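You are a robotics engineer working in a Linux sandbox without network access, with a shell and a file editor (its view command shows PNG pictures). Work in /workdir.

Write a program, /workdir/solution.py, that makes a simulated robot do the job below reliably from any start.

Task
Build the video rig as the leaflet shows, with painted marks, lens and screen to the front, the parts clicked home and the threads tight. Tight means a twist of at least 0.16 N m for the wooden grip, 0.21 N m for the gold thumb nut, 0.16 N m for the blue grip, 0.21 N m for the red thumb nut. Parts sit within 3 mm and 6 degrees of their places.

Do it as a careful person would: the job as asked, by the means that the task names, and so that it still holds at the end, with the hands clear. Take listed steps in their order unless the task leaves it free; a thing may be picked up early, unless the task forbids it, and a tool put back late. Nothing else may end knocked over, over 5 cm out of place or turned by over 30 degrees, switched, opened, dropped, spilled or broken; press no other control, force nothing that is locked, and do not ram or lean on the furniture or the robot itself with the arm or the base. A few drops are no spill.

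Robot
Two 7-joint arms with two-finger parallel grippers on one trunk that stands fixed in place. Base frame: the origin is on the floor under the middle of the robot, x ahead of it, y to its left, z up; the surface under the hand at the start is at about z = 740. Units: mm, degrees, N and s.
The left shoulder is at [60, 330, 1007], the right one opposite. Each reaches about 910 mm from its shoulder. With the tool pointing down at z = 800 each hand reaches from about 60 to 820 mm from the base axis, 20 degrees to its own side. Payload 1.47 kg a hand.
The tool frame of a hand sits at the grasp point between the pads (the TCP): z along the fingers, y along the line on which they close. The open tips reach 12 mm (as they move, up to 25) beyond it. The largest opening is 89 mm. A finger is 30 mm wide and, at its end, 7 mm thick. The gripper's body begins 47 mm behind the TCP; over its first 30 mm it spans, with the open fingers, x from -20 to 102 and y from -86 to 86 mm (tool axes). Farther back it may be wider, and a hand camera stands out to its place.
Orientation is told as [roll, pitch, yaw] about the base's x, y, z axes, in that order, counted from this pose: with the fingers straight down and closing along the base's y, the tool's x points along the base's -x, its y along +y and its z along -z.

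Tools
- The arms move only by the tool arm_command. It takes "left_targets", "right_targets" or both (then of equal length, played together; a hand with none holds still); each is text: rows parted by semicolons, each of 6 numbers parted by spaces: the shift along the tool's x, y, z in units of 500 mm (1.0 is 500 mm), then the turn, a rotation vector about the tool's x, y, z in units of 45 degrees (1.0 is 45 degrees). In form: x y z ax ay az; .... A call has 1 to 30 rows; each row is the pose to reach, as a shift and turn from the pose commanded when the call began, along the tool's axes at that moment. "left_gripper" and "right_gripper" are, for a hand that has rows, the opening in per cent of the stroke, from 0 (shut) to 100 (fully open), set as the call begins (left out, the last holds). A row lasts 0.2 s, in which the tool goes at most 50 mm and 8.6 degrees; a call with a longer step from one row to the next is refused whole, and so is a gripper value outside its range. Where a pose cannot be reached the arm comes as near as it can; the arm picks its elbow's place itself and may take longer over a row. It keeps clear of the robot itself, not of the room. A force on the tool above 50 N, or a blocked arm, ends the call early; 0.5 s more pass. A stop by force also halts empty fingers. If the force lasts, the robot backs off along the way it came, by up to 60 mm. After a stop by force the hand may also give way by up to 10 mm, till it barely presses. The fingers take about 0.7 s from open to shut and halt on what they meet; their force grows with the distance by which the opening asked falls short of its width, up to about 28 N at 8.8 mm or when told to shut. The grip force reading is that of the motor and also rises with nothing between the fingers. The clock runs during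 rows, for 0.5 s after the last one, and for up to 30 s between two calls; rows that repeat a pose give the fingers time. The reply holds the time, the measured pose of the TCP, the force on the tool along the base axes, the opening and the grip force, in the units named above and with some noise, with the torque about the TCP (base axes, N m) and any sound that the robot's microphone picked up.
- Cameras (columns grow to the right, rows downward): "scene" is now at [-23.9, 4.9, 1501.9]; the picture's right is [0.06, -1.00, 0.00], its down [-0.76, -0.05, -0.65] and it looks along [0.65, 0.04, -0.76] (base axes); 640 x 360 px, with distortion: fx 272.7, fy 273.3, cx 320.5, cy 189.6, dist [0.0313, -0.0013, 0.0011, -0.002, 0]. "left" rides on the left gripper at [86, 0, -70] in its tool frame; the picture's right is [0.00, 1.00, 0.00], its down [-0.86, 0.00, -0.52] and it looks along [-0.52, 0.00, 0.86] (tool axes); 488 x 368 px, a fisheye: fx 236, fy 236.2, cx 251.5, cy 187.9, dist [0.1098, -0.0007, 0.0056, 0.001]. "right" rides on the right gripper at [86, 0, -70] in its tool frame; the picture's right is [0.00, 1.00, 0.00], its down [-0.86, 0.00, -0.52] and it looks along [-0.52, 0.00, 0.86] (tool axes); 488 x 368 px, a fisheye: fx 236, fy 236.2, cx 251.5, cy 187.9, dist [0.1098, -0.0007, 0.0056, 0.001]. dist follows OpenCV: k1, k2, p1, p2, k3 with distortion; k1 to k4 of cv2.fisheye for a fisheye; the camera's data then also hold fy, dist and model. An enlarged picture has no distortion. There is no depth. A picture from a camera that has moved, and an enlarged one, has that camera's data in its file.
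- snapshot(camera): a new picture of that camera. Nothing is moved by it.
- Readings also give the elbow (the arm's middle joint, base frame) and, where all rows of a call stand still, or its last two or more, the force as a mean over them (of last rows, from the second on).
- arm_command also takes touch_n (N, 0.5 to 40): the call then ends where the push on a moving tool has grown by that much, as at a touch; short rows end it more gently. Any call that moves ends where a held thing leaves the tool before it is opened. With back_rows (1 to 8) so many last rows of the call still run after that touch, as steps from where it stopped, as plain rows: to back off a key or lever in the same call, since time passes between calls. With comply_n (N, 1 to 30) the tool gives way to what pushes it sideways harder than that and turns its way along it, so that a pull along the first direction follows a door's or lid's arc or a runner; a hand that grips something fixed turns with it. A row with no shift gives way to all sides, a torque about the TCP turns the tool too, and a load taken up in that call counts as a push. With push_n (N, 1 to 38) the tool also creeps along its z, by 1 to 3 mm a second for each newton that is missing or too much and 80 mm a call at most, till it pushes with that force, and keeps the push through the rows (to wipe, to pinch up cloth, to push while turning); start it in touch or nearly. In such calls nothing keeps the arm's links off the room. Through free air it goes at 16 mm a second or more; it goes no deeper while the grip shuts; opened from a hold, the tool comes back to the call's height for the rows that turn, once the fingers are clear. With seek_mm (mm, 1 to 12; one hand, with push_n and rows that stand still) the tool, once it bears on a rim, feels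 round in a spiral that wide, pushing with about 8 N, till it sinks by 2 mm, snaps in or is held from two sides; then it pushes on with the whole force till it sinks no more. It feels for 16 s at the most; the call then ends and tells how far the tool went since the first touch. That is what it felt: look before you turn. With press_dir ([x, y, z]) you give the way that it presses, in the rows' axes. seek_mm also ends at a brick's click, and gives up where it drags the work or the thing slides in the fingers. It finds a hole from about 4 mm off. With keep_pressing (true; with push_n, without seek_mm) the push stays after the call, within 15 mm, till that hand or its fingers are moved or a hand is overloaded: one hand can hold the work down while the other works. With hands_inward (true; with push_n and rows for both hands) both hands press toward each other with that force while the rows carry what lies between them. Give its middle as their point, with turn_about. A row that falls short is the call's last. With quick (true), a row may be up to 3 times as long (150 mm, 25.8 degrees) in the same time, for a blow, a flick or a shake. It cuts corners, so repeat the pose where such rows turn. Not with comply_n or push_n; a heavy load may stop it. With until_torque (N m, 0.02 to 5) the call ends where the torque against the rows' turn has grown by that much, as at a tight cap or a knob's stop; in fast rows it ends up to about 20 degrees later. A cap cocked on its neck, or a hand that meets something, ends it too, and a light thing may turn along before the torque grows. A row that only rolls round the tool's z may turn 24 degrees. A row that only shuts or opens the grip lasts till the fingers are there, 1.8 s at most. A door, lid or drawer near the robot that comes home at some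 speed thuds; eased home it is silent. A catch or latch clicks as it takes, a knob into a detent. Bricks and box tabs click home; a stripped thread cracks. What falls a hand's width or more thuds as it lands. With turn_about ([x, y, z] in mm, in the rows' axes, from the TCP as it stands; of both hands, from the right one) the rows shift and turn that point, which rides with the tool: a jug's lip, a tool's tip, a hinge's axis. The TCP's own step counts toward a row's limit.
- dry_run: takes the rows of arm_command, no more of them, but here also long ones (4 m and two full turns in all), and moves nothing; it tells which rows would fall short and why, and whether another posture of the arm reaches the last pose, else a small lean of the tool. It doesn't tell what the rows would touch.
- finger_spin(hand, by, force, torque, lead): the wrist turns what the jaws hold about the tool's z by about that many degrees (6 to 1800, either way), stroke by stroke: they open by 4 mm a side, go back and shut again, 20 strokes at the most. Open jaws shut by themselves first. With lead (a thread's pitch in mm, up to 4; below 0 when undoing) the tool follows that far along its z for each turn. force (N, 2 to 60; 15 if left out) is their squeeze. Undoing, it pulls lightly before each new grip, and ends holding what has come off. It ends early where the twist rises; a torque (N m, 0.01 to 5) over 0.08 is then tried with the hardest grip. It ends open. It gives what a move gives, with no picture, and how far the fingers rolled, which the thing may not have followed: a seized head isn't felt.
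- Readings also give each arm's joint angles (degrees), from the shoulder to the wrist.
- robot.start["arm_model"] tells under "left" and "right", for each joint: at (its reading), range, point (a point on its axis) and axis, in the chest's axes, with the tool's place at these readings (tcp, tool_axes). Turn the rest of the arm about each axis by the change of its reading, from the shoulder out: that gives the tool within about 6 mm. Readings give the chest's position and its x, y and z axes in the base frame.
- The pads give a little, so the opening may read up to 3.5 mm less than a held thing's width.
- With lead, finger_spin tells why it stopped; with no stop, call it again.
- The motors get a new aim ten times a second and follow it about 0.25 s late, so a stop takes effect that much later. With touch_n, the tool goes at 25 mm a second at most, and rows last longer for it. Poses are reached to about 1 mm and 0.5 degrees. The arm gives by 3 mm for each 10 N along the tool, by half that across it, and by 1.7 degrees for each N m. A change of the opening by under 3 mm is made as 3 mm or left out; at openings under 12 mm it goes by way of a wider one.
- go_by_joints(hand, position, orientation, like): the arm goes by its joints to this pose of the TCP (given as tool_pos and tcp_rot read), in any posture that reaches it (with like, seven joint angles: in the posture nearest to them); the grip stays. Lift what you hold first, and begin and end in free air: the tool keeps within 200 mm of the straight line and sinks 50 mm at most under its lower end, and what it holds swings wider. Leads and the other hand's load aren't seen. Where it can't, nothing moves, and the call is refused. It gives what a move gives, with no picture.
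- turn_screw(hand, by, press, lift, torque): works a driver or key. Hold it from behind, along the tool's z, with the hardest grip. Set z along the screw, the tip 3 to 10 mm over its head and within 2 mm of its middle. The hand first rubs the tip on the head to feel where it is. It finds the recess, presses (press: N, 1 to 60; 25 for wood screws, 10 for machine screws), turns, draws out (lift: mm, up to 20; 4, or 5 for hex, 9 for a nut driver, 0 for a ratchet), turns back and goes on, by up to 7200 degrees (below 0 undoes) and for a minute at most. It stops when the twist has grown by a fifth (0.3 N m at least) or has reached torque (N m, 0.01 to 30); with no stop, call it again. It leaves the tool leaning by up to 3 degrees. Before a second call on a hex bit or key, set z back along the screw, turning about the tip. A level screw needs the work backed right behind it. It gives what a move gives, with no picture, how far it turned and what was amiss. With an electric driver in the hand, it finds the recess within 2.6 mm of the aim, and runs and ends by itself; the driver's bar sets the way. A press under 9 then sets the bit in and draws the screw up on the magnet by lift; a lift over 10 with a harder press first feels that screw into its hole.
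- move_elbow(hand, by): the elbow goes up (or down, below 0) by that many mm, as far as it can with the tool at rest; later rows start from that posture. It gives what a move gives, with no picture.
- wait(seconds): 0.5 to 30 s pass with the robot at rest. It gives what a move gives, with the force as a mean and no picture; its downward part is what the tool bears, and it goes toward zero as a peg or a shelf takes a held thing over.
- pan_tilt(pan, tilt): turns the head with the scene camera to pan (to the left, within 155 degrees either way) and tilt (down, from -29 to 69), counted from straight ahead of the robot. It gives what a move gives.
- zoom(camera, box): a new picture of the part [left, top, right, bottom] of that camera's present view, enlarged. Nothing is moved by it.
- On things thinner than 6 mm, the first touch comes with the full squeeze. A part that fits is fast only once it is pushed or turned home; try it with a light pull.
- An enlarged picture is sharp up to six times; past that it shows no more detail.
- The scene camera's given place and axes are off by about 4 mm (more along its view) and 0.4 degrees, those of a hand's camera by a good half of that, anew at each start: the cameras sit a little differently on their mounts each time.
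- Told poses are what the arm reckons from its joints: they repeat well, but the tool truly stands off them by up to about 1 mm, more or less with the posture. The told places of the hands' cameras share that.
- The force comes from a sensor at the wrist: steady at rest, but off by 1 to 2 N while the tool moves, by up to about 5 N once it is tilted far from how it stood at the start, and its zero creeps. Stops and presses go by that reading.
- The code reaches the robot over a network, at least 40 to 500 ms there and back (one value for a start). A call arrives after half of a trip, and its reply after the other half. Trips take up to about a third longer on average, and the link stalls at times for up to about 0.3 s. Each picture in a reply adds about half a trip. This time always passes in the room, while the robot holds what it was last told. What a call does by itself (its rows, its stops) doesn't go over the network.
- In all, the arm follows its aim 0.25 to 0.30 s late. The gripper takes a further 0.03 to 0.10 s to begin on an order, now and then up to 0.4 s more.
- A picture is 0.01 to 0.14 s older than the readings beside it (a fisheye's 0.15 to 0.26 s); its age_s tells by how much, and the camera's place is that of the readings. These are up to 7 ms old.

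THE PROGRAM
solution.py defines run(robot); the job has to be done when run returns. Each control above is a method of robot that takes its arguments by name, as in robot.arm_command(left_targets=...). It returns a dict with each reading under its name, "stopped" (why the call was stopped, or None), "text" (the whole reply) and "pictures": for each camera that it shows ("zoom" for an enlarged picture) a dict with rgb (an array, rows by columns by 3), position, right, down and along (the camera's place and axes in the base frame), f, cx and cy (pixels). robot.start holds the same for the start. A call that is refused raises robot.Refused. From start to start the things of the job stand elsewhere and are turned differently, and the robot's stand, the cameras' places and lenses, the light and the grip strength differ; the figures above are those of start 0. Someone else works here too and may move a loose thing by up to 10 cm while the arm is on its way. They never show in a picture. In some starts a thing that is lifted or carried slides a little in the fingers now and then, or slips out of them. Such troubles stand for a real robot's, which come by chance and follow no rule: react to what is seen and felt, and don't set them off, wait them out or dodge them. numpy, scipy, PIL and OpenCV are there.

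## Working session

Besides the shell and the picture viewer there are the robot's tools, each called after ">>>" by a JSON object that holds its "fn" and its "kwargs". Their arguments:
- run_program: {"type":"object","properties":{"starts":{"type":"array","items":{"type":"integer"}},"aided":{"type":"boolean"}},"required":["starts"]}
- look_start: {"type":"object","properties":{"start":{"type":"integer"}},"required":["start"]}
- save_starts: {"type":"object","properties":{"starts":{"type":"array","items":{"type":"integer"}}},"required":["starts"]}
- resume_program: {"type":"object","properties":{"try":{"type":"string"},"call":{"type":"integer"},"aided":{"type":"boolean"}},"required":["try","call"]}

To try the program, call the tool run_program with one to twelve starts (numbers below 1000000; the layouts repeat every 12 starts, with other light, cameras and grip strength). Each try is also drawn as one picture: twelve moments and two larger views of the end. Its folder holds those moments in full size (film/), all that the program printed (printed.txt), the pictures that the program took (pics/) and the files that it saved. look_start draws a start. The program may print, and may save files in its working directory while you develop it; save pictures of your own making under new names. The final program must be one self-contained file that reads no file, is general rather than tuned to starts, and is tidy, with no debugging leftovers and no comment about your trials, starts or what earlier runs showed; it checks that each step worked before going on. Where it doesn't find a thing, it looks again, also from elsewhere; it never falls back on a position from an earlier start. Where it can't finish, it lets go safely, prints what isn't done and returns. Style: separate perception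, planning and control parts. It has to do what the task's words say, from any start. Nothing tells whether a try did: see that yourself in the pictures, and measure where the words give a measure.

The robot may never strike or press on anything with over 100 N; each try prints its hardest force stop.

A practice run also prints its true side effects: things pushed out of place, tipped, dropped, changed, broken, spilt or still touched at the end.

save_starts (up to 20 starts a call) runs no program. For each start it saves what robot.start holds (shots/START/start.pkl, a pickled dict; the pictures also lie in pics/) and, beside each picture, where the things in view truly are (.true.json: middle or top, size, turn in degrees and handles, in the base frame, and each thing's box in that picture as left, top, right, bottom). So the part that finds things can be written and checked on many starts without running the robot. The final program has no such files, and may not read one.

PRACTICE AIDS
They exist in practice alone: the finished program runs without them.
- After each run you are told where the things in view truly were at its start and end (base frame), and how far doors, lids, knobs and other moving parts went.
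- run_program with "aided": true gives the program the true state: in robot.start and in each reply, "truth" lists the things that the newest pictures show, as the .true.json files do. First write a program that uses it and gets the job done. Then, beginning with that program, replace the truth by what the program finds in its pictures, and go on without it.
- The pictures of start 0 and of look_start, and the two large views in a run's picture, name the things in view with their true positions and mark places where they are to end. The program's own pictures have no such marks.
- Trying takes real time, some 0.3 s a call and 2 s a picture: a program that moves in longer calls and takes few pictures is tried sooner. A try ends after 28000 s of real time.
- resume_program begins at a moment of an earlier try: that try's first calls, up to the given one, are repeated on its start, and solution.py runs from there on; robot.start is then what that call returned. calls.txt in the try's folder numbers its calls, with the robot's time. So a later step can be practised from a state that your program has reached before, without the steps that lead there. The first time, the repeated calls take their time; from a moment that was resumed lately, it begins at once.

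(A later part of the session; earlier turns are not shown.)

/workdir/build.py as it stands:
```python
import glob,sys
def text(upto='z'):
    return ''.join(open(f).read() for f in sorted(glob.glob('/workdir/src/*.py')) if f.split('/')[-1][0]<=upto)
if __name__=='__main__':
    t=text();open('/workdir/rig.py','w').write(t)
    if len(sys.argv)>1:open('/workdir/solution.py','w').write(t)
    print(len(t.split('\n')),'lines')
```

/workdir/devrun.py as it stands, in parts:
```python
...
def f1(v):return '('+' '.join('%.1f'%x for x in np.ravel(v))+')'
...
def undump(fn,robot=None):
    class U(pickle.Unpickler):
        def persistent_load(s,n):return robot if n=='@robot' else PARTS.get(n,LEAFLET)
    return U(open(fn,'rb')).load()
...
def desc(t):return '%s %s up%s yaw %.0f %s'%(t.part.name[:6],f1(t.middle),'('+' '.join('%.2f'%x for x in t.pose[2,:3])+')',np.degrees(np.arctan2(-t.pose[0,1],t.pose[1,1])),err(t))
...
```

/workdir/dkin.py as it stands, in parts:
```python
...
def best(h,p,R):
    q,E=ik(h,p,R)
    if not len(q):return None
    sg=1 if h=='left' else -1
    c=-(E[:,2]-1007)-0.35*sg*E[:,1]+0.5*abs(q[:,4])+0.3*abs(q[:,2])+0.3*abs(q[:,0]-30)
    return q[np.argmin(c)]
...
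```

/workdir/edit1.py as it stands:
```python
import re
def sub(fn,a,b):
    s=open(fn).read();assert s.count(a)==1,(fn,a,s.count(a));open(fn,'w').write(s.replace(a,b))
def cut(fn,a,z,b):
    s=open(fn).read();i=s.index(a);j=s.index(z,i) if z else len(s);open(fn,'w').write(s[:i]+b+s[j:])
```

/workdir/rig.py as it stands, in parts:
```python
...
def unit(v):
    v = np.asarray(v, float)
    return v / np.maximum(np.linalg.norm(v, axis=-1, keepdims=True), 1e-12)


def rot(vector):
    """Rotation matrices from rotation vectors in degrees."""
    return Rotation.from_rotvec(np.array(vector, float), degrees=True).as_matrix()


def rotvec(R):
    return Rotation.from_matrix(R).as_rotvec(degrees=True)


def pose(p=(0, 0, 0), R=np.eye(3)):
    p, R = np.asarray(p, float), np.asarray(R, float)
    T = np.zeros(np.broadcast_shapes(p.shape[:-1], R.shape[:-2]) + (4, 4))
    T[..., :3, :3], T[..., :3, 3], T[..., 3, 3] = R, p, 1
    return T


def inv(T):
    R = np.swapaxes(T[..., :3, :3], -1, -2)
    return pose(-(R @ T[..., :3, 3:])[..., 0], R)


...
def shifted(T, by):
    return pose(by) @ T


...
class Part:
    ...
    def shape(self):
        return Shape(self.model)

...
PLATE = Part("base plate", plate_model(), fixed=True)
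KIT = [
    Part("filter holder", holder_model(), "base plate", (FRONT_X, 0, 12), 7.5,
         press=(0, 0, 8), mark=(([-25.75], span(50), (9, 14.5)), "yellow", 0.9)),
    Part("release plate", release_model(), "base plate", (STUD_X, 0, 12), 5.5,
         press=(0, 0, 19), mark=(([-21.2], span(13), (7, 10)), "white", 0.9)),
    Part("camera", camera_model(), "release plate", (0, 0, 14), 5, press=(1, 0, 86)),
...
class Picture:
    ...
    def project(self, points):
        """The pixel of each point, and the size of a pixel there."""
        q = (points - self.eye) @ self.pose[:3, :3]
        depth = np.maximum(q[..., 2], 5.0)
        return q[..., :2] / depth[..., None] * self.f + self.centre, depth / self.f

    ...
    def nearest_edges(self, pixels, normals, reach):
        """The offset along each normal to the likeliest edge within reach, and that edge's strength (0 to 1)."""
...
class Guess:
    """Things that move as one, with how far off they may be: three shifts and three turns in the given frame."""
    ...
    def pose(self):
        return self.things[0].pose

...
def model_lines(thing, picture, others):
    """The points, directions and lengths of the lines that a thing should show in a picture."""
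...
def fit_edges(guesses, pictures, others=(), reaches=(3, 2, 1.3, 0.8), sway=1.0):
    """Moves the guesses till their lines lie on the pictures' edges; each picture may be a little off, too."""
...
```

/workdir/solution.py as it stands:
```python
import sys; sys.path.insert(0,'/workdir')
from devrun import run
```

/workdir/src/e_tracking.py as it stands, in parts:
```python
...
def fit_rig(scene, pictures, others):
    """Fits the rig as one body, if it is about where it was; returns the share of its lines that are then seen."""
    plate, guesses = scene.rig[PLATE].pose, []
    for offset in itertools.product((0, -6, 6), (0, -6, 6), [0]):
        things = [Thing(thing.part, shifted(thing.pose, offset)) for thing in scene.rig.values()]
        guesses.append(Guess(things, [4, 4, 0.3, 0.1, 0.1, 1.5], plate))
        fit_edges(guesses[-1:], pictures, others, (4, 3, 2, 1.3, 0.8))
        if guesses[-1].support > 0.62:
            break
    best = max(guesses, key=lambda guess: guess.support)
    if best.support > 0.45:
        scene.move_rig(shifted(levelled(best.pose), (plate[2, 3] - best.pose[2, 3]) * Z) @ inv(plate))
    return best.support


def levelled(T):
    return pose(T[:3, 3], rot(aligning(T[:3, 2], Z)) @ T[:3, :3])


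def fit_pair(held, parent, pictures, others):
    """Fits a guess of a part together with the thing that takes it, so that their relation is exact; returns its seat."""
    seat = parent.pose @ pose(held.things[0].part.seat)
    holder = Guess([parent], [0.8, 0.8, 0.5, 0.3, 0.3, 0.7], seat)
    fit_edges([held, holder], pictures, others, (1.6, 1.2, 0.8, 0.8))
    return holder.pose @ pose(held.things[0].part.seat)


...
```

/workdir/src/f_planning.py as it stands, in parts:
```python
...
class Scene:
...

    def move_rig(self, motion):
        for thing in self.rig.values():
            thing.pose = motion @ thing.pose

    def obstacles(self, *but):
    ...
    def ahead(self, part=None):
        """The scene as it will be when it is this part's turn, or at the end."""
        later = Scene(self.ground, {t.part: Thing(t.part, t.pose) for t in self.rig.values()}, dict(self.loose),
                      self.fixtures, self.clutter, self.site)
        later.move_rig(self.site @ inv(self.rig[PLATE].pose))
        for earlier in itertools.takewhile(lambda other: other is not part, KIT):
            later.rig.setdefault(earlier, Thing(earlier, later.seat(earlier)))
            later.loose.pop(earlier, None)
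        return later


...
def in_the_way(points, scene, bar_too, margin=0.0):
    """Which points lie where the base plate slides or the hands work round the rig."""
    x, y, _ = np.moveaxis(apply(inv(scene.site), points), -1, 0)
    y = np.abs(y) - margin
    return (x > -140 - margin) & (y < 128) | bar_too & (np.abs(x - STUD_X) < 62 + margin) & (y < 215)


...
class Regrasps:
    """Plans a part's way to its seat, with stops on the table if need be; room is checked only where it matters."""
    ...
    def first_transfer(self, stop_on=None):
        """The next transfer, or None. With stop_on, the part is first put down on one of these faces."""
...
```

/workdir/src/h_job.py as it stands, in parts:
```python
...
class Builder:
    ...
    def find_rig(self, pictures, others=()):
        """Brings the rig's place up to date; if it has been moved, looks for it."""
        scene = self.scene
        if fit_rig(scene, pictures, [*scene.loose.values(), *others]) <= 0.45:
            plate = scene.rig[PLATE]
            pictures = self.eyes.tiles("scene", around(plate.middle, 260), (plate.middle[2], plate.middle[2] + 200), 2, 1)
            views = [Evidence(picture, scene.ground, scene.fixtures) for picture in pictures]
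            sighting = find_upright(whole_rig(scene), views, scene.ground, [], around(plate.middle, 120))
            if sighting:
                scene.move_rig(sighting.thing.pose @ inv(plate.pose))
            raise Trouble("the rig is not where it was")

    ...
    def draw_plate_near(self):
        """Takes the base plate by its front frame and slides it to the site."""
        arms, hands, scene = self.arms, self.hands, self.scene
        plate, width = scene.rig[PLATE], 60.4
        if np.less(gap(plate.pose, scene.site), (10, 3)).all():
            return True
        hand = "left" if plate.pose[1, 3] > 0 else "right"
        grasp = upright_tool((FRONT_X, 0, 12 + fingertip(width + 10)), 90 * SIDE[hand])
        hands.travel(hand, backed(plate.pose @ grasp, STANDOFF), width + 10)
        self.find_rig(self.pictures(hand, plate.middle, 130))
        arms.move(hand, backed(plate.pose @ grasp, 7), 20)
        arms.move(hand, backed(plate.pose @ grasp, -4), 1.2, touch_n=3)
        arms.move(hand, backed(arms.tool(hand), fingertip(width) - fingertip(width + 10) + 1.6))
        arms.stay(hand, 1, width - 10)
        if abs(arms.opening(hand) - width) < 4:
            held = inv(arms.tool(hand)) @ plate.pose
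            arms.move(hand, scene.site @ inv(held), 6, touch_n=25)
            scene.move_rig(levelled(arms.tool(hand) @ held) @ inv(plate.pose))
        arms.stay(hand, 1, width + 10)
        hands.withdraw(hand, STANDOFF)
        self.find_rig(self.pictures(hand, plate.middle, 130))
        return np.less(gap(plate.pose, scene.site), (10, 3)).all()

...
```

```bash
cd /workdir; cat > lg.sh <<'E'
#!/bin/bash
# lg.sh RUN : the story of a run, without moves
grep -E "PLAN|TROUBLE|=====|FAILED|INSPECT|inserted|pressed|NONE|Error" runs/$1/log.txt | cut -c1-${2:-130} | uniq -f1 -c | sed 's/^ *1 //;s/^ *//'
E
chmod +x lg.sh; ./lg.sh 018_start12
```

```text
59 PLAN top bar left y 22.0 lean 0/0 to (320.0 375.0 740.5) cost 5.5 centre (-0.0 161.0 18.0)
86 ===== filter holder
89 PLAN filter holder left y 10.0 lean 45/45 to (395.0 90.0 740.5) cost 6.2 centre (20.5 32.9 44.0)
105 PLAN filter holder left y 75.8 lean 0/0 final cost 0.7 centre (-0.0 0.0 63.5)
128  inserted True height 0.1
132  INSPECT filter holder done True sup 0.80 seen 2618 doubt (0.3 0.3 0.2 0.1 0.1 0.1) err(-1.2 -0.3 -0.3) [761.0, 840.0]
132 ===== release plate
135 PLAN release plate left x 41.6 lean 0/0 final cost 1.3 centre (0.0 0.0 10.0)
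158  inserted True height -0.5
162  INSPECT release plate done True sup 0.93 seen 803 doubt (0.3 0.3 0.2 0.3 0.5 0.2) err(-0.5 0.3 -1.0) [761.0, 780.0]
162 ===== camera
162 PLAN camera left x 39.8 lean 1/0 final cost 2.6 centre (0.0 -42.0 50.9)
186  inserted False height 1.0
198  pressed True
200  INSPECT camera done True sup 0.68 seen 2975 doubt (0.3 0.4 0.3 0.1 0.1 0.1) err(-0.8 0.3 -0.5) [775.0, 861.0]
200 ===== orange battery
203 PLAN orange battery left y 29.7 lean 0/0 to (390.9 18.9 747.8) cost 11.7 centre (-2.3 0.0 21.8)
218 PLAN orange battery left y 29.7 lean 30/60 to (380.0 0.0 740.5) cost 8.1 centre (-4.4 0.0 39.7)
221 PLAN orange battery left y 29.7 lean 31/60 to (380.0 0.0 740.5) cost 8.7 centre (-4.4 0.0 39.7)
236 PLAN orange battery left x 14.6 lean 0/0 final cost 1.0 centre (0.0 0.0 39.1)
251 TROUBLE in find_rig : the rig is not where it was
259 PLAN orange battery left x 14.6 lean 0/0 final cost 1.0 centre (0.0 0.0 39.1)
271 TROUBLE in find_rig : the rig is not where it was
279 PLAN orange battery left x 14.6 lean 0/0 final cost 1.0 centre (0.0 0.0 39.1)
292 TROUBLE in find_rig : the rig is not where it was
300 PLAN orange battery left x 14.6 lean 0/0 final cost 1.0 centre (0.0 0.0 39.1)
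313 TROUBLE in find_rig : the rig is not where it was
321 FAILED orange battery the rig is not where it was
321 ===== bubble level
321 PLAN bubble level left x 20.6 lean 0/0 final cost 1.0 centre (0.0 0.0 16.1)
334 TROUBLE in find_rig : the rig is not where it was
342 PLAN bubble level left x 20.6 lean 15/17 final cost 1.6 centre (0.0 -1.2 18.6)
355 TROUBLE in find_rig : the rig is not where it was
363 PLAN bubble level left x 20.6 lean 30/37 final cost 3.8 centre (0.0 -3.9 18.5)
376 TROUBLE in find_rig : the rig is not where it was
384 PLAN bubble level left x 20.6 lean 30/37 final cost 3.8 centre (0.0 -3.9 18.5)
397 TROUBLE in find_rig : the rig is not where it was
405 PLAN bubble level left x 20.6 lean 30/37 final cost 3.8 centre (0.0 -3.9 18.5)
418 TROUBLE in find_rig : the rig is not where it was
426 PLAN bubble level left x 20.6 lean 30/37 final cost 3.8 centre (0.0 -3.9 18.5)
439 TROUBLE in find_rig : the rig is not where it was
447 FAILED bubble level the rig is not where it was
447 ===== memory card
6 459 TROUBLE in plan : no grasp is free
468 FAILED memory card no grasp is free
468 ===== purple filter
468 PLAN purple filter left y 25.5 lean 15/20 final cost 2.2 centre (0.1 0.0 84.9)
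481 TROUBLE in find_rig : the rig is not where it was
489 PLAN purple filter left y 25.5 lean 30/45 final cost 6.2 centre (0.1 0.0 86.7)
492 PLAN purple filter left y 25.5 lean 21/45 final cost 6.0 centre (0.1 0.0 86.7)
5 495 TROUBLE in plan : no grasp is free
500 FAILED purple filter no grasp is free
500 ===== yellow filter
500 PLAN yellow filter left y 63.6 lean 30/45 final cost 5.3 centre (0.0 0.0 57.9)
509 TROUBLE in travel : row 16 steps farther than a row can; nothing moved
517 PLAN yellow filter left y 63.6 lean 30/45 final cost 5.3 centre (0.0 0.0 57.9)
520  recheck NONE 
5 535 TROUBLE in plan : no grasp is free
535 FAILED yellow filter no grasp is free
535 ===== lens hood
535 PLAN lens hood left y 63.6 lean 3/26 final cost 3.2 centre (0.2 0.0 59.3)
545 TROUBLE in travel : row 1 steps farther than a row can; nothing moved
553 PLAN lens hood left y 63.6 lean 21/26 final cost 3.0 centre (0.2 0.0 59.3)
562 TROUBLE in travel : row 8 steps farther than a row can; nothing moved
570 PLAN lens hood left y 63.6 lean 21/26 final cost 3.0 centre (0.2 0.0 59.3)
579 TROUBLE in travel : row 8 steps farther than a row can; nothing moved
587 PLAN lens hood left y 63.6 lean 21/26 final cost 3.0 centre (0.2 0.0 59.3)
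596 TROUBLE in travel : row 8 steps farther than a row can; nothing moved
604 PLAN lens hood left y 63.6 lean 21/26 final cost 3.0 centre (0.2 0.0 59.3)
613 TROUBLE in travel : row 8 steps farther than a row can; nothing moved
621 PLAN lens hood left y 63.6 lean 21/26 final cost 3.0 centre (0.2 0.0 59.3)
630 TROUBLE in travel : row 8 steps farther than a row can; nothing moved
638 FAILED lens hood row 8 steps farther than a row can; nothing moved
638 ===== wooden grip
6 638 TROUBLE in plan : no grasp is free
644 FAILED wooden grip no grasp is free
644 ===== blue grip
6 644 TROUBLE in plan : no grasp is free
650 FAILED blue grip no grasp is free
```

```bash
cd /workdir; sed -n '/^162 =====/,/^203 PLAN/p' runs/018_start12/log.txt | cut -c1-150 | tail -42; grep -n " rig " runs/018_start12/log.txt | cut -c1-80 | tail -22 | head -12; ls runs/018_start12/ov | sed -n '10,40p' | tr '\n' ' '
```

```text
173  inhand sup 0.63 seen 1189 d (-0.5 0.6 0.0) (-0.2 -0.0 -0.5) doubt (0.3 0.3 0.3 0.2 0.2 0.2) err(-0.5 0.2 0.1)
173  rig 0.85 (594.9 32.2 749.1) 0.1 err(-0.1 0.2 1.6)
173  pair seat-nominal (0.0 -0.0 0.0) (0.0 0.0 -0.1) held-seat (-4.1 -1.8 21.4) (0.3 0.1 0.4)
174    l r2  (640.2 -10.0 848.7) (-0.1 -0.2 89.4) F (-0.1 0.2 -3.2)  w 40.0
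176  inhand sup 0.65 seen 1183 d (-0.2 0.2 0.3) (-0.1 0.1 -0.1) doubt (0.3 0.3 0.3 0.2 0.2 0.2) err(-0.5 0.8 -0.5)
176  rig 0.85 (594.7 32.3 749.1) 0.1 err(-0.3 0.3 1.6)
176  pair seat-nominal (-0.0 -0.2 0.0) (-0.0 0.0 0.0) held-seat (0.3 0.6 12.7) (-0.0 -0.0 -0.3)
176  insert rise 0 tool at seat (640.2 -10.6 836.0)
177    l r1  @(0.1 0.6 8.3) (-0.2 0.0 89.9) F (0.1 0.0 -3.0)  w 40.0
178    l r6 touch_n=3 @(0.0 -0.0 1.4) (-0.1 -0.4 89.9) F (-0.2 1.3 -2.8)  w 40.0 touch6
179    l r8 push_n=5 @(-0.1 -0.3 1.2) (0.0 -0.7 89.9) F (0.6 0.0 2.4) T-0.14 -0.14 -0.04 w 40.0
180    l r8 push_n=10 @(0.0 -0.8 0.4) (0.0 -1.3 89.9) F (-0.6 0.3 7.1) T0.04 -0.08 -0.02 w 40.0
181    l r8 push_n=15 @(0.4 -1.6 -0.6) (0.1 -1.8 89.9) F (-0.2 -0.3 11.5) T0.16 -0.10 -0.01 w 40.0
182    l r8 push_n=20 @(0.5 -2.1 -1.6) (0.3 -1.4 90.0) F (-1.4 0.5 17.5) T0.11 0.00 0.00 w 40.0
183    l r8 push_n=25 @(0.1 -3.7 -3.0) (0.2 -1.5 90.0) F (1.4 -2.3 19.6) T0.03 -0.04 -0.02 w 40.0
184    l r6 push_n=10.5 @(-0.1 -2.8 -2.9) (0.4 -1.0 89.8) F (-0.2 0.8 9.7) T-0.04 -0.08 -0.04 w 40.0
185    l r6 push_n=4.4 @(-0.5 -2.5 -1.0) (0.7 -0.5 89.6) F (0.8 0.6 3.0) T-0.21 -0.09 -0.03 w 40.0
186    l r6 push_n=1 @(-1.3 -1.6 0.9) (0.7 -0.3 89.6) F (0.0 0.2 -3.1) T-0.16 -0.01 -0.03 w 40.0
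186  inserted False height 1.0
187    l r1 gripper=51.5 (639.2 -12.4 837.4) (0.7 -0.3 89.6) F (-0.2 0.2 -0.2)  w 45.7
188    l r3  (639.0 -13.0 882.2) (0.7 -0.2 89.6) F (0.0 0.4 -0.4)  w 45.7
189    l r1 gripper=0.0 (639.2 -12.7 881.9) (0.7 -0.3 89.6) F (-0.3 0.3 -0.4)  w 0.0
190    l r17 gripper=0.0 (641.2 33.2 895.8) (-0.1 -0.3 -179.9) F (-0.1 0.1 -0.6)  w 0.0
190  press at (640.7 32.3 885.7)
191    l r9 touch_n=3 (640.9 31.7 887.2) (-0.1 0.2 -179.9) F (-0.1 0.1 0.6)  w 0.0 touch9
192    l r8 push_n=7 (641.2 31.6 887.0) (0.3 0.2 -180.0) F (-1.1 0.2 6.9) T0.01 0.06 -0.02 w 0.0
193    l r8 push_n=15 (641.2 31.5 886.9) (0.4 0.1 -180.0) F (-0.8 0.4 14.6) T0.00 0.09 -0.03 w 0.0
194    l r8 push_n=23 (641.2 31.2 885.7) (0.2 0.0 -180.0) F (-0.4 0.2 22.2) T-0.02 -0.01 -0.03 w 0.0 heard: snap
195    l r6 push_n=9.7 (641.2 31.3 885.7) (0.0 -0.3 -180.0) F (1.1 -1.0 10.9) T-0.03 -0.15 -0.03 w 0.0
196    l r6 push_n=4.1 (641.2 31.4 885.8) (0.2 -0.4 180.0) F (0.3 -0.6 4.7) T-0.02 -0.08 -0.04 w 0.0
197    l r6 push_n=1 (640.6 31.9 885.8) (0.0 -0.7 180.0) F (0.1 0.0 2.5) T-0.07 -0.01 -0.04 w 0.0
198    l r4  (639.9 31.7 930.0) (-0.1 -0.4 180.0) F (-0.2 0.3 -0.7)  w 0.0
198  pressed True
200  rig 0.82 (593.7 32.0 749.1) 0.1 err(-1.3 0.0 1.6)
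200  pair seat-nominal (-1.6 -0.0 0.3) (-0.0 0.0 -0.1) held-seat (2.7 0.3 -0.5) (0.2 -0.2 -0.1)
200  INSPECT camera done True sup 0.68 seen 2975 doubt (0.3 0.4 0.3 0.1 0.1 0.1) err(-0.8 0.3 -0.5) [775.0, 861.0]
200 CHECKPOINT 03 t 408 cpu 106
200 ===== orange battery
201    l r14 gripper=100.0 (593.2 432.6 870.3) (-9.8 1.5 88.4) F (-0.2 0.2 -0.1)  w 88.9
203  recheck orange (600.6 404.0 755.5) up(-1.00 0.00 0.00) yaw 9 err(-0.4 -0.0 0.5) moved(0.8)
203  facing (0.9 0.0 -0.9 0.0) sure
203 PLAN orange battery left y 29.7 lean 0/0 to (390.9 18.9 747.8) cost 11.7 centre (-2.3 0.0 21.8)
301:269  rig 0.28 (595.6 32.3 748.6) 0.3 err(0.6 0.3 1.0)
302:271 TROUBLE in find_rig : the rig is not where it was
322:290  rig 0.23 (596.6 32.4 747.9) 0.2 err(1.6 0.4 0.2)
323:292 TROUBLE in find_rig : the rig is not where it was
343:311  rig 0.19 (597.9 32.6 746.9) 0.3 err(2.9 0.5 -1.0)
344:313 TROUBLE in find_rig : the rig is not where it was
352:321 FAILED orange battery the rig is not where it was
365:332  rig 0.12 (600.2 32.8 745.1) 0.4 err(5.3 0.8 -3.2)
366:334 TROUBLE in find_rig : the rig is not where it was
384:353  rig 0.12 (602.7 33.9 743.7) 0.6 err(7.8 1.8 -5.8)
385:355 TROUBLE in find_rig : the rig is not where it was
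403:374  rig 0.05 (596.0 26.0 748.6) 4.5 err(1.0 -6.0 0.3)
0119_pair.jpg 0132_pair.jpg 0135_look.jpg 0138_look.jpg 0146_hand.jpg 0146_pair.jpg 0149_hand.jpg 0149_pair.jpg 0162_pair.jpg 0165_look.jpg 0173_hand.jpg 0173_pair.jpg 0176_hand.jpg 0176_pair.jpg 0200_pair.jpg 0203_look.jpg 0206_look.jpg 0214_hand.jpg 0221_look.jpg 0224_look.jpg 0232_hand.jpg 0239_look.jpg 0246_hand.jpg 0246_pair.jpg 0249_hand.jpg 0255_hand.jpg 0262_look.jpg 0269_hand.jpg 0275_hand.jpg 0282_look.jpg 0290_hand.jpg 
```

```bash
cd /workdir; sed -n '/^236 PLAN/,/^259 PLAN/p' runs/018_start12/log.txt | cut -c1-150 | tail -22; python3 -c "
import cv2,numpy as np
a=[cv2.imread('runs/018_start12/ov/%s.jpg'%f) for f in('0200_pair','0246_pair')]
cv2.imwrite('v/a.jpg',np.vstack(a))"
```

```text
240    l r1  (379.3 1.1 838.0) (-0.1 0.2 90.0) F (0.0 0.0 0.2)  w 25.9
241    l r8 touch_n=4 (379.6 0.3 799.5) (-0.1 -0.4 90.5) F (-0.1 -0.1 -0.1)  w 25.9
242    l r1 gripper=5.2 (379.4 0.0 800.2) (-0.1 -0.4 90.5) F (-0.1 0.1 0.2)  w 15.1
243    l r4 touch_n=14 (379.0 0.7 828.4) (-0.1 -0.4 90.5) F (-0.2 0.1 -0.7)  w 15.1
244    l r15  (641.1 66.6 916.9) (-0.1 -0.3 90.1) F (-0.5 0.0 -0.1)  w 14.8
246  inhand sup 0.88 seen 158 d (1.0 0.4 -0.5) (-0.3 0.3 0.2) doubt (0.6 0.3 0.8 0.6 0.6 0.7) err(-0.3 -0.1 0.4)
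246  facing (0.0 0.0 -0.7 0.0) unsure
246  rig 0.73 (594.9 32.0 749.1) 0.2 err(-0.1 0.0 1.6)
246  pair seat-nominal (0.1 0.6 -0.1) (0.3 0.2 -0.0) held-seat (-3.1 -3.8 50.4) (-1.1 -0.1 -0.1)
247    l r2  (644.5 68.6 908.7) (-0.2 -1.3 90.1) F (0.0 0.1 -0.5)  w 14.8
249  inhand sup 0.84 seen 160 d (0.4 0.3 -0.8) (-0.2 -0.5 0.2) doubt (0.6 0.3 0.8 0.6 0.6 0.7) err(-0.9 -0.4 0.8)
249  facing (0.0 0.0 -0.7 0.0) unsure
249  rig 0.43 (594.9 32.0 749.1) 0.2 err(-0.1 0.0 1.6)
251 TROUBLE in find_rig : the rig is not where it was
252    l r3 touch_n=14 (644.4 68.6 928.4) (-0.2 -1.2 90.1) F (0.2 0.0 -0.2)  w 14.8
253    l r16  (394.7 61.8 814.8) (-0.4 -0.9 90.1) F (-0.1 -0.2 -0.2)  w 14.8
255  inhand sup 0.88 seen 122 d (-0.2 -0.2 -0.2) (0.4 -0.2 0.1) doubt (0.8 0.3 0.9 0.5 0.6 0.7) err(-0.4 -0.2 0.1)
256    l r2 touch_n=4 (395.0 59.5 804.2) (0.1 -0.4 90.1) F (-0.1 0.1 -0.3)  w 14.8
257    l r8 touch_n=2.5 (396.3 59.6 800.2) (0.1 -0.4 90.6) F (-0.2 0.3 0.2)  w 14.8 touch5
258    l r1 gripper=28.8 (396.3 59.5 800.2) (0.1 -0.4 90.6) F (0.1 0.1 0.1)  w 25.9
259    l r5  (396.1 59.6 860.9) (0.1 -0.3 90.6) F (0.0 0.1 0.1)  w 25.9
259 PLAN orange battery left x 14.6 lean 0/0 final cost 1.0 centre (0.0 0.0 39.1)
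```

View /workdir/v/a.jpg

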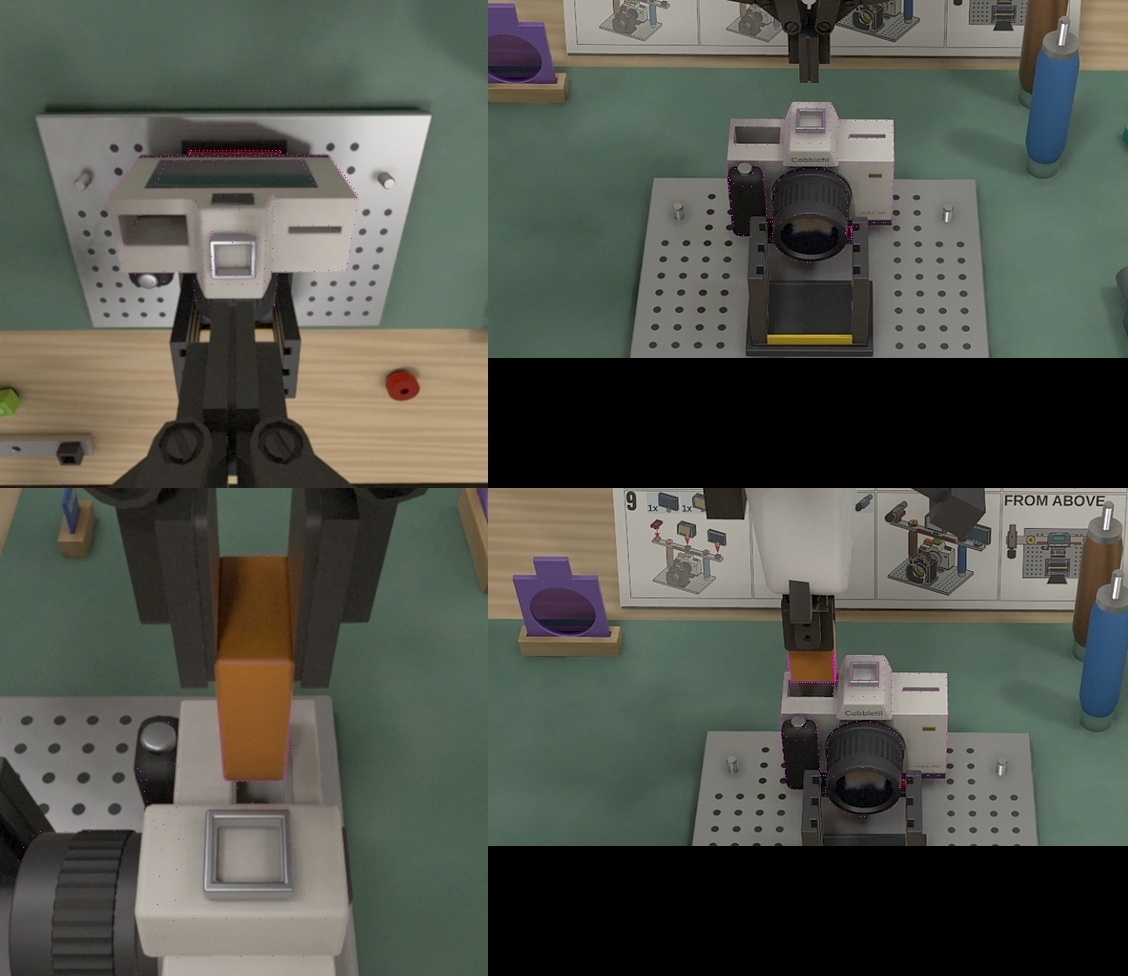

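```bash
cd /workdir; cat > dbg.py <<'E'
import os,sys
os.makedirs('/tmp/w',exist_ok=True);_c=os.getcwd();os.chdir('/tmp/w')
from devrun import *
os.chdir(_c)
def show(pics,things,others=(),fn='v/a.jpg',s=1.0,reach=.8):
    ims=[]
    for p in pics:
        im=cv2.resize((255*(p.rgb/255.)**.65).astype(np.uint8),None,fx=s,fy=s,interpolation=cv2.INTER_CUBIC)
        for t in things:
            pts,al,ln=model_lines(t,p,[o for o in list(things)+list(others) if o is not t])
            if not len(pts):continue
            px,gr=p.project(pts);n=unit(np.cross(pts-p.eye,al))@p.pose[:3,:2]
            off,st=p.nearest_edges(px,unit(n),max(2,int(np.ceil(reach/gr.mean()))))
            for q,o,w,g in zip(px,off,st,gr):
                cv2.circle(im,tuple(np.round(((q+.5)*s-.5)*8).astype(int)),10,(0,255,0) if w>.4 and abs(o*g)<.4+.5*g else (255,0,255),-1,cv2.LINE_AA,3)
        ims.append(im)
    H=max(i.shape[0] for i in ims)
    cv2.imwrite(fn,np.hstack([np.pad(i,((0,H-i.shape[0]),(0,0),(0,0))) for i in ims])[...,::-1],[1,92])
E
cat > t5.py <<'E'
from dbg import *
for n in(246,249):
    thing,tool,pics,others=undump('runs/018_start12/k/%04d_hand.pkl'%n)
    rg=others[:4];print([t.part.name for t in rg],f1(rg[0].pose[:3,3]))
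    for ps in (pics,pics[:1],pics[1:]):
        g=Guess(rg,[4,4,.3,.1,.1,1.5],rg[0].pose);fit_edges([g],ps,others[4:]+[thing],(4,3,2,1.3,.8));print(n,len(ps),'%.2f'%g.support,'%.0f'%g.seen,f1(g.moved))
show(pics,rg,[thing],s=1.3)
E
python3 t5.py
```

```text
['base plate', 'filter holder', 'release plate', 'camera'] (593.7 32.0 749.1)
246 2 0.73 4214 (1.2 -0.0 -0.3 -0.0 -0.1 0.1)
246 1 0.71 1206 (0.9 -0.5 0.0 -0.2 -0.2 0.0)
246 1 0.76 3131 (1.4 -0.2 -0.1 0.1 0.1 0.1)
['base plate', 'filter holder', 'release plate', 'camera'] (594.9 32.0 749.1)
249 2 0.43 4220 (0.0 0.2 -0.6 -0.2 -0.1 0.3)
249 1 0.44 1205 (-0.5 0.6 -0.5 -0.2 -0.1 0.6)
249 1 0.49 3245 (1.2 0.2 -0.2 0.1 0.0 -0.2)
```

View /workdir/v/a.jpg

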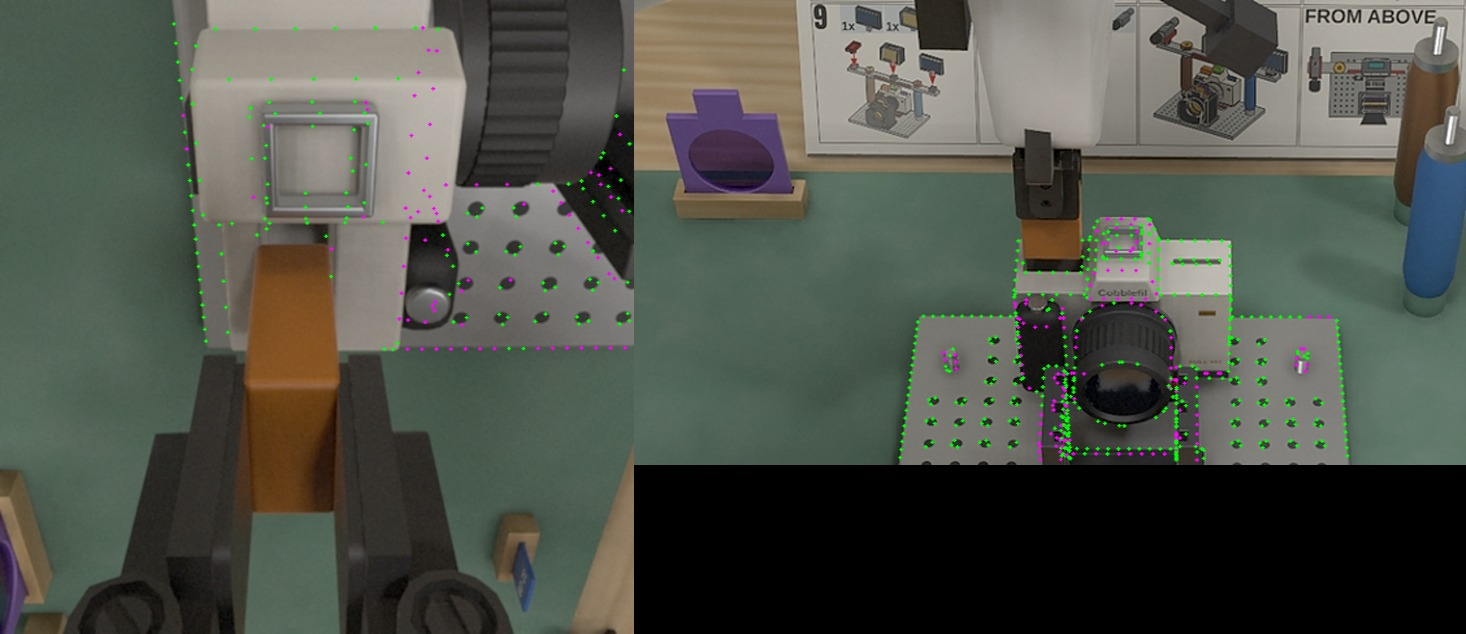

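```bash
cd /workdir; cat > t5.py <<'E'
from dbg import *
for n in(146,246,249,290):
    thing,tool,pics,others=undump('runs/018_start12/k/%04d_hand.pkl'%n)
    R=others[0].pose[:3,:3];print(n,np.abs(R@R.T-np.eye(3)).max())
E
python3 t5.py; ./lg.sh 018_start13 110| grep -v "not where"| head -60; echo;  ./lg.sh 018_start16 110 | grep -v "not where" | head -40
```

```text
146 5.407696512804705e-11
246 0.00026094936713283445
249 0.003397061270175028
290 0.013656660689455036
59 PLAN top bar left y 22.0 lean 0/0 to (380.0 240.0 740.9) cost 4.8 centre (-0.0 0.0 18.0)
77 PLAN blue grip right x 29.8 lean 46/45 to (395.0 -360.0 740.9) cost 10.9 centre (0.0 1.5 60.2)
106 ===== filter holder
109 PLAN filter holder left y 10.0 lean 45/45 to (395.0 -120.0 740.9) cost 6.2 centre (20.5 -32.9 44.0)
124 PLAN filter holder left y 75.8 lean 0/0 final cost 0.8 centre (-0.0 0.0 63.5)
147  inserted True height 0.1
151  INSPECT filter holder done True sup 0.82 seen 2616 doubt (0.3 0.3 0.2 0.1 0.1 0.1) err(0.4 -0.4 0.9) [761
151 ===== release plate
154 PLAN release plate left x 41.6 lean 0/0 final cost 1.1 centre (0.0 0.0 10.0)
176  inserted True height -0.3
180  INSPECT release plate done True sup 0.97 seen 830 doubt (0.3 0.3 0.3 0.3 0.4 0.2) err(1.6 0.4 -0.6) [761.
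180 ===== camera
180 PLAN camera left x 39.8 lean 0/0 final cost 2.7 centre (0.0 -42.0 50.9)
207  inserted False height 1.2
219  pressed True
221  INSPECT camera done True sup 0.58 seen 2974 doubt (0.4 0.4 0.3 0.1 0.1 0.1) err(-0.5 0.4 -2.8) [775.0, 86
221 ===== orange battery
6 224 TROUBLE in plan : no grasp is free
230 FAILED orange battery no grasp is free
230 ===== bubble level
230 PLAN bubble level left x 20.6 lean 0/0 final cost 1.0 centre (0.0 0.0 16.1)
251 PLAN bubble level left x 20.6 lean 0/0 final cost 0.9 centre (0.0 0.0 16.1)
271 PLAN bubble level left x 20.6 lean 0/0 final cost 0.9 centre (0.0 0.0 16.1)
292 PLAN bubble level left x 20.6 lean 15/16 final cost 1.3 centre (0.0 -0.8 16.6)
313 PLAN bubble level right x 20.6 lean 30/33 final cost 3.1 centre (0.0 -1.9 16.8)
337 PLAN bubble level left x 20.6 lean 30/33 final cost 3.0 centre (0.0 -1.9 16.8)
346 TROUBLE in take : the fingers did not find it as thick as it is
347 FAILED bubble level the fingers did not find it as thick as it is
347 ===== memory card
350  recheck NONE 
365 PLAN memory card right x 2.1 lean 45/50 final cost 8.7 centre (0.0 -8.5 28.9)
370 TROUBLE in take : the fingers met something on their way in
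371 PLAN memory card right x 2.1 lean 45/50 final cost 10.7 centre (0.0 -8.5 28.9)
376 TROUBLE in take : the fingers met something on their way in
377 PLAN memory card right x 2.1 lean 45/50 final cost 12.7 centre (0.0 -8.5 28.9)
382 TROUBLE in take : the fingers met something on their way in
383 PLAN memory card right x 2.1 lean 45/50 final cost 14.7 centre (0.0 -8.5 28.9)
388 TROUBLE in take : the fingers met something on their way in
389 PLAN memory card right x 2.1 lean 45/50 final cost 16.7 centre (0.0 -8.5 28.9)
394 TROUBLE in take : the fingers met something on their way in
395 PLAN memory card right x 2.1 lean 45/50 final cost 18.7 centre (0.0 -8.5 28.9)
400 TROUBLE in take : the fingers met something on their way in
401 FAILED memory card the fingers met something on their way in
401 ===== purple filter
401 PLAN purple filter left x 4.8 lean 17/0 final cost 0.9 centre (0.0 0.0 77.6)
405 PLAN purple filter left y 25.5 lean 15/17 final cost 2.1 centre (0.1 0.0 84.9)
425 PLAN purple filter left x 4.8 lean 1/0 final cost 0.7 centre (0.0 0.0 77.6)
446 PLAN purple filter left x 4.8 lean 0/0 final cost 0.7 centre (0.0 0.0 77.6)
467 PLAN purple filter left x 4.8 lean 0/0 final cost 0.7 centre (0.0 0.0 77.6)
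3 470 TROUBLE in plan : no grasp is free
473 FAILED purple filter no grasp is free
473 ===== yellow filter
473 PLAN yellow filter left y 25.5 lean 15/17 final cost 2.0 centre (0.1 0.0 84.9)
494 PLAN yellow filter left x 4.8 lean 0/0 final cost 0.7 centre (0.0 0.0 77.6)
497  recheck NONE 
5 512 TROUBLE in plan : no grasp is free
512 FAILED yellow filter no grasp is free
512 ===== lens hood
512 PLAN lens hood left y 63.6 lean 21/39 to (398.9 499.3 741.2) cost 5.6 centre (0.3 0.0 42.0)
527 PLAN lens hood left x 4.8 lean 6/0 final cost 1.3 centre (0.0 0.0 79.5)

59 PLAN top bar right y 22.0 lean 0/0 to (410.0 -15.0 742.2) cost 4.7 centre (-0.0 -161.0 18.0)
86 ===== filter holder
90 PLAN filter holder left y 10.0 lean 45/45 to (410.0 435.0 742.2) cost 6.2 centre (20.5 32.9 44.0)
105 PLAN filter holder left y 75.8 lean 0/0 final cost 0.7 centre (-0.0 0.0 63.5)
128  inserted True height 0.9
132  INSPECT filter holder done True sup 0.80 seen 2122 doubt (0.3 0.3 0.2 0.1 0.1 0.1) err(-1.1 -2.2 2.1) [76
132 ===== release plate
135 PLAN release plate left y 55.6 lean 0/0 final cost 1.2 centre (-0.0 0.0 10.0)
149 TROUBLE in put_in : the fingers have no room at the seat
157 PLAN release plate left x 41.6 lean 0/0 final cost 1.1 centre (0.0 0.0 10.0)
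180  inserted True height 0.9
184  INSPECT release plate done True sup 0.94 seen 812 doubt (0.3 0.3 0.3 0.3 0.5 0.2) err(-0.2 -1.2 0.8) [761
184 ===== camera
184 PLAN camera left x 39.8 lean 0/0 final cost 2.7 centre (0.0 -42.0 50.9)
197 TROUBLE in aim : it cannot be lined up in this grasp
205 PLAN camera left x 39.8 lean 15/15 final cost 3.0 centre (0.0 -40.0 52.6)
226 PLAN camera left x 39.8 lean 15/15 final cost 3.0 centre (0.0 -40.0 52.6)
247 PLAN camera left x 39.8 lean 15/16 final cost 3.1 centre (0.0 -40.0 52.6)
268 PLAN camera left x 39.8 lean 15/15 to (430.4 435.0 742.2) cost 17.5 centre (0.0 -40.0 52.6)
282 PLAN camera right x 39.8 lean 60/63 final cost 12.7 centre (0.0 -46.5 47.2)
304 ===== purple filter
304 PLAN purple filter left y 63.6 lean 15/18 final cost 2.0 centre (-0.0 0.0 59.2)
325 PLAN purple filter right x 4.8 lean 14/18 final cost 1.1 centre (0.0 -0.9 78.2)
329  recheck NONE 
344 PLAN purple filter left y 63.6 lean 30/50 final cost 6.9 centre (-0.1 0.0 65.2)
365 PLAN purple filter right y 25.5 lean 45/55 final cost 9.1 centre (-0.1 0.0 86.1)
376 TROUBLE in travel : row 8 steps farther than a row can; nothing moved
384 PLAN purple filter right y 25.5 lean 35/55 final cost 8.5 centre (0.1 0.0 86.1)
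3 388 TROUBLE in plan : no grasp is free
391 FAILED purple filter no grasp is free
391 ===== yellow filter
6 391 TROUBLE in plan : no grasp is free
397 FAILED yellow filter no grasp is free
397 ===== lens hood
397 PLAN lens hood right y 63.6 lean 45/39 to (297.8 120.0 742.5) cost 10.2 centre (0.3 0.0 42.0)
412 PLAN lens hood right y 63.6 lean 36/39 final cost 4.6 centre (0.2 0.0 58.0)
416 PLAN lens hood right y 63.6 lean 39/39 final cost 5.2 centre (0.2 0.0 63.2)
424 TROUBLE in travel : it slipped out of the fingers
425 PLAN lens hood right y 63.6 lean 29/39 final cost 4.2 centre (0.2 0.0 58.0)
428  recheck NONE 
```

```bash
cd /workdir; python3 - <<'E'
from edit1 import *
f='src/f_planning.py';t='src/e_tracking.py';h='src/h_job.py'
sub(f,'''    def move_rig(self, motion):
        for thing in self.rig.values():
            thing.pose = motion @ thing.pose
''','''    def move_rig(self, T):
        """Takes the base plate to the place and heading of this pose, and what is on it with it."""
        plate = self.rig[PLATE].pose
        motion = pose((*T[:2, 3], plate[2, 3]), rot(rotvec(T[:3, :3]) * Z)) @ np.linalg.inv(plate)
        for thing in self.rig.values():
            thing.pose = motion @ thing.pose
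''')
sub(f,"later.move_rig(self.site @ inv(self.rig[PLATE].pose))","later.move_rig(self.site)")
sub(t,"scene.move_rig(shifted(levelled(best.pose), (plate[2, 3] - best.pose[2, 3]) * Z) @ inv(plate))","scene.move_rig(best.pose)")
cut(t,"def levelled(","def fit_pair(","")
sub(h,"scene.move_rig(sighting.thing.pose @ inv(plate.pose))","scene.move_rig(sighting.thing.pose)")
sub(h,"scene.move_rig(levelled(arms.tool(hand) @ held) @ inv(plate.pose))","scene.move_rig(arms.tool(hand) @ held)")
E
grep -n "levelled" src/*; python3 build.py
cat > t6.py <<'E'
from dbg import *
b,_=undump('runs/018_start14/ck_s.pkl');S=b.scene
for t in S.loose.values():
    w=in_the_way(t.skin,S,False)
    if w.any():
        print(desc(t),w.mean())
        r=Regrasps(t,S);print(np.isfinite(r.costs[0]).sum((0,2)));tr=r.first_transfer([d for d,tp in t.part.faces if tp>10]);print(tr and tr.cost,[ (f1(d),round(tp)) for d,tp in t.part.faces],len(r.checked),len(r.sites))
        print(np.isfinite(r.costs[0]).sum((0,2)))
b,_=undump('runs/018_start13/ck_03.pkl');S=b.scene
for t in S.rig.values():t.pose=pose(t.pose[:3,3],Rotation.from_matrix(t.pose[:3,:3]).as_matrix())
t=S.loose[KIT[3]];print(desc(t),[desc(o) for o in S.loose.values() if np.linalg.norm(o.middle-t.middle)<100])
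r=Regrasps(t,S);print(np.isfinite(r.costs[0]).sum((0,2)));tr=r.first_transfer();print(tr and tr.cost,len(r.checked),len(r.sites),np.isfinite(r.costs[0]).sum((0,2)))
E
time python3 t6.py; ls runs/018_start1[34]/pics | head -3
```

```text
2449 lines
blue g (691.9 -120.1 763.4) up(-0.79 0.61 0.00) yaw 21  0.0938337801608579
[604 588]
None [('(0.0 0.0 -1.0)', 11), ('(0.8 -0.6 0.0)', 7)] 36 5
[598 588]
orange (508.8 328.9 755.4) up(-1.00 -0.00 -0.00) yaw 96  ['lens h (470.7 363.8 773.5) up(0.91 -0.00 0.41) yaw 157 ', 'bubble (597.7 297.2 759.6) up(-0.00 0.00 1.00) yaw -129 ', 'orange (508.8 328.9 755.4) up(-1.00 -0.00 -0.00) yaw 96 ', 'memory (540.7 279.4 764.7) up(0.00 0.00 1.00) yaw 1 ']
[217  74]
None 1462 210 [1 0]
runs/018_start13/pics:
000_left.json
000_left.png
real	0m6.849s
user	0m6.668s
sys	0m0.181s
```

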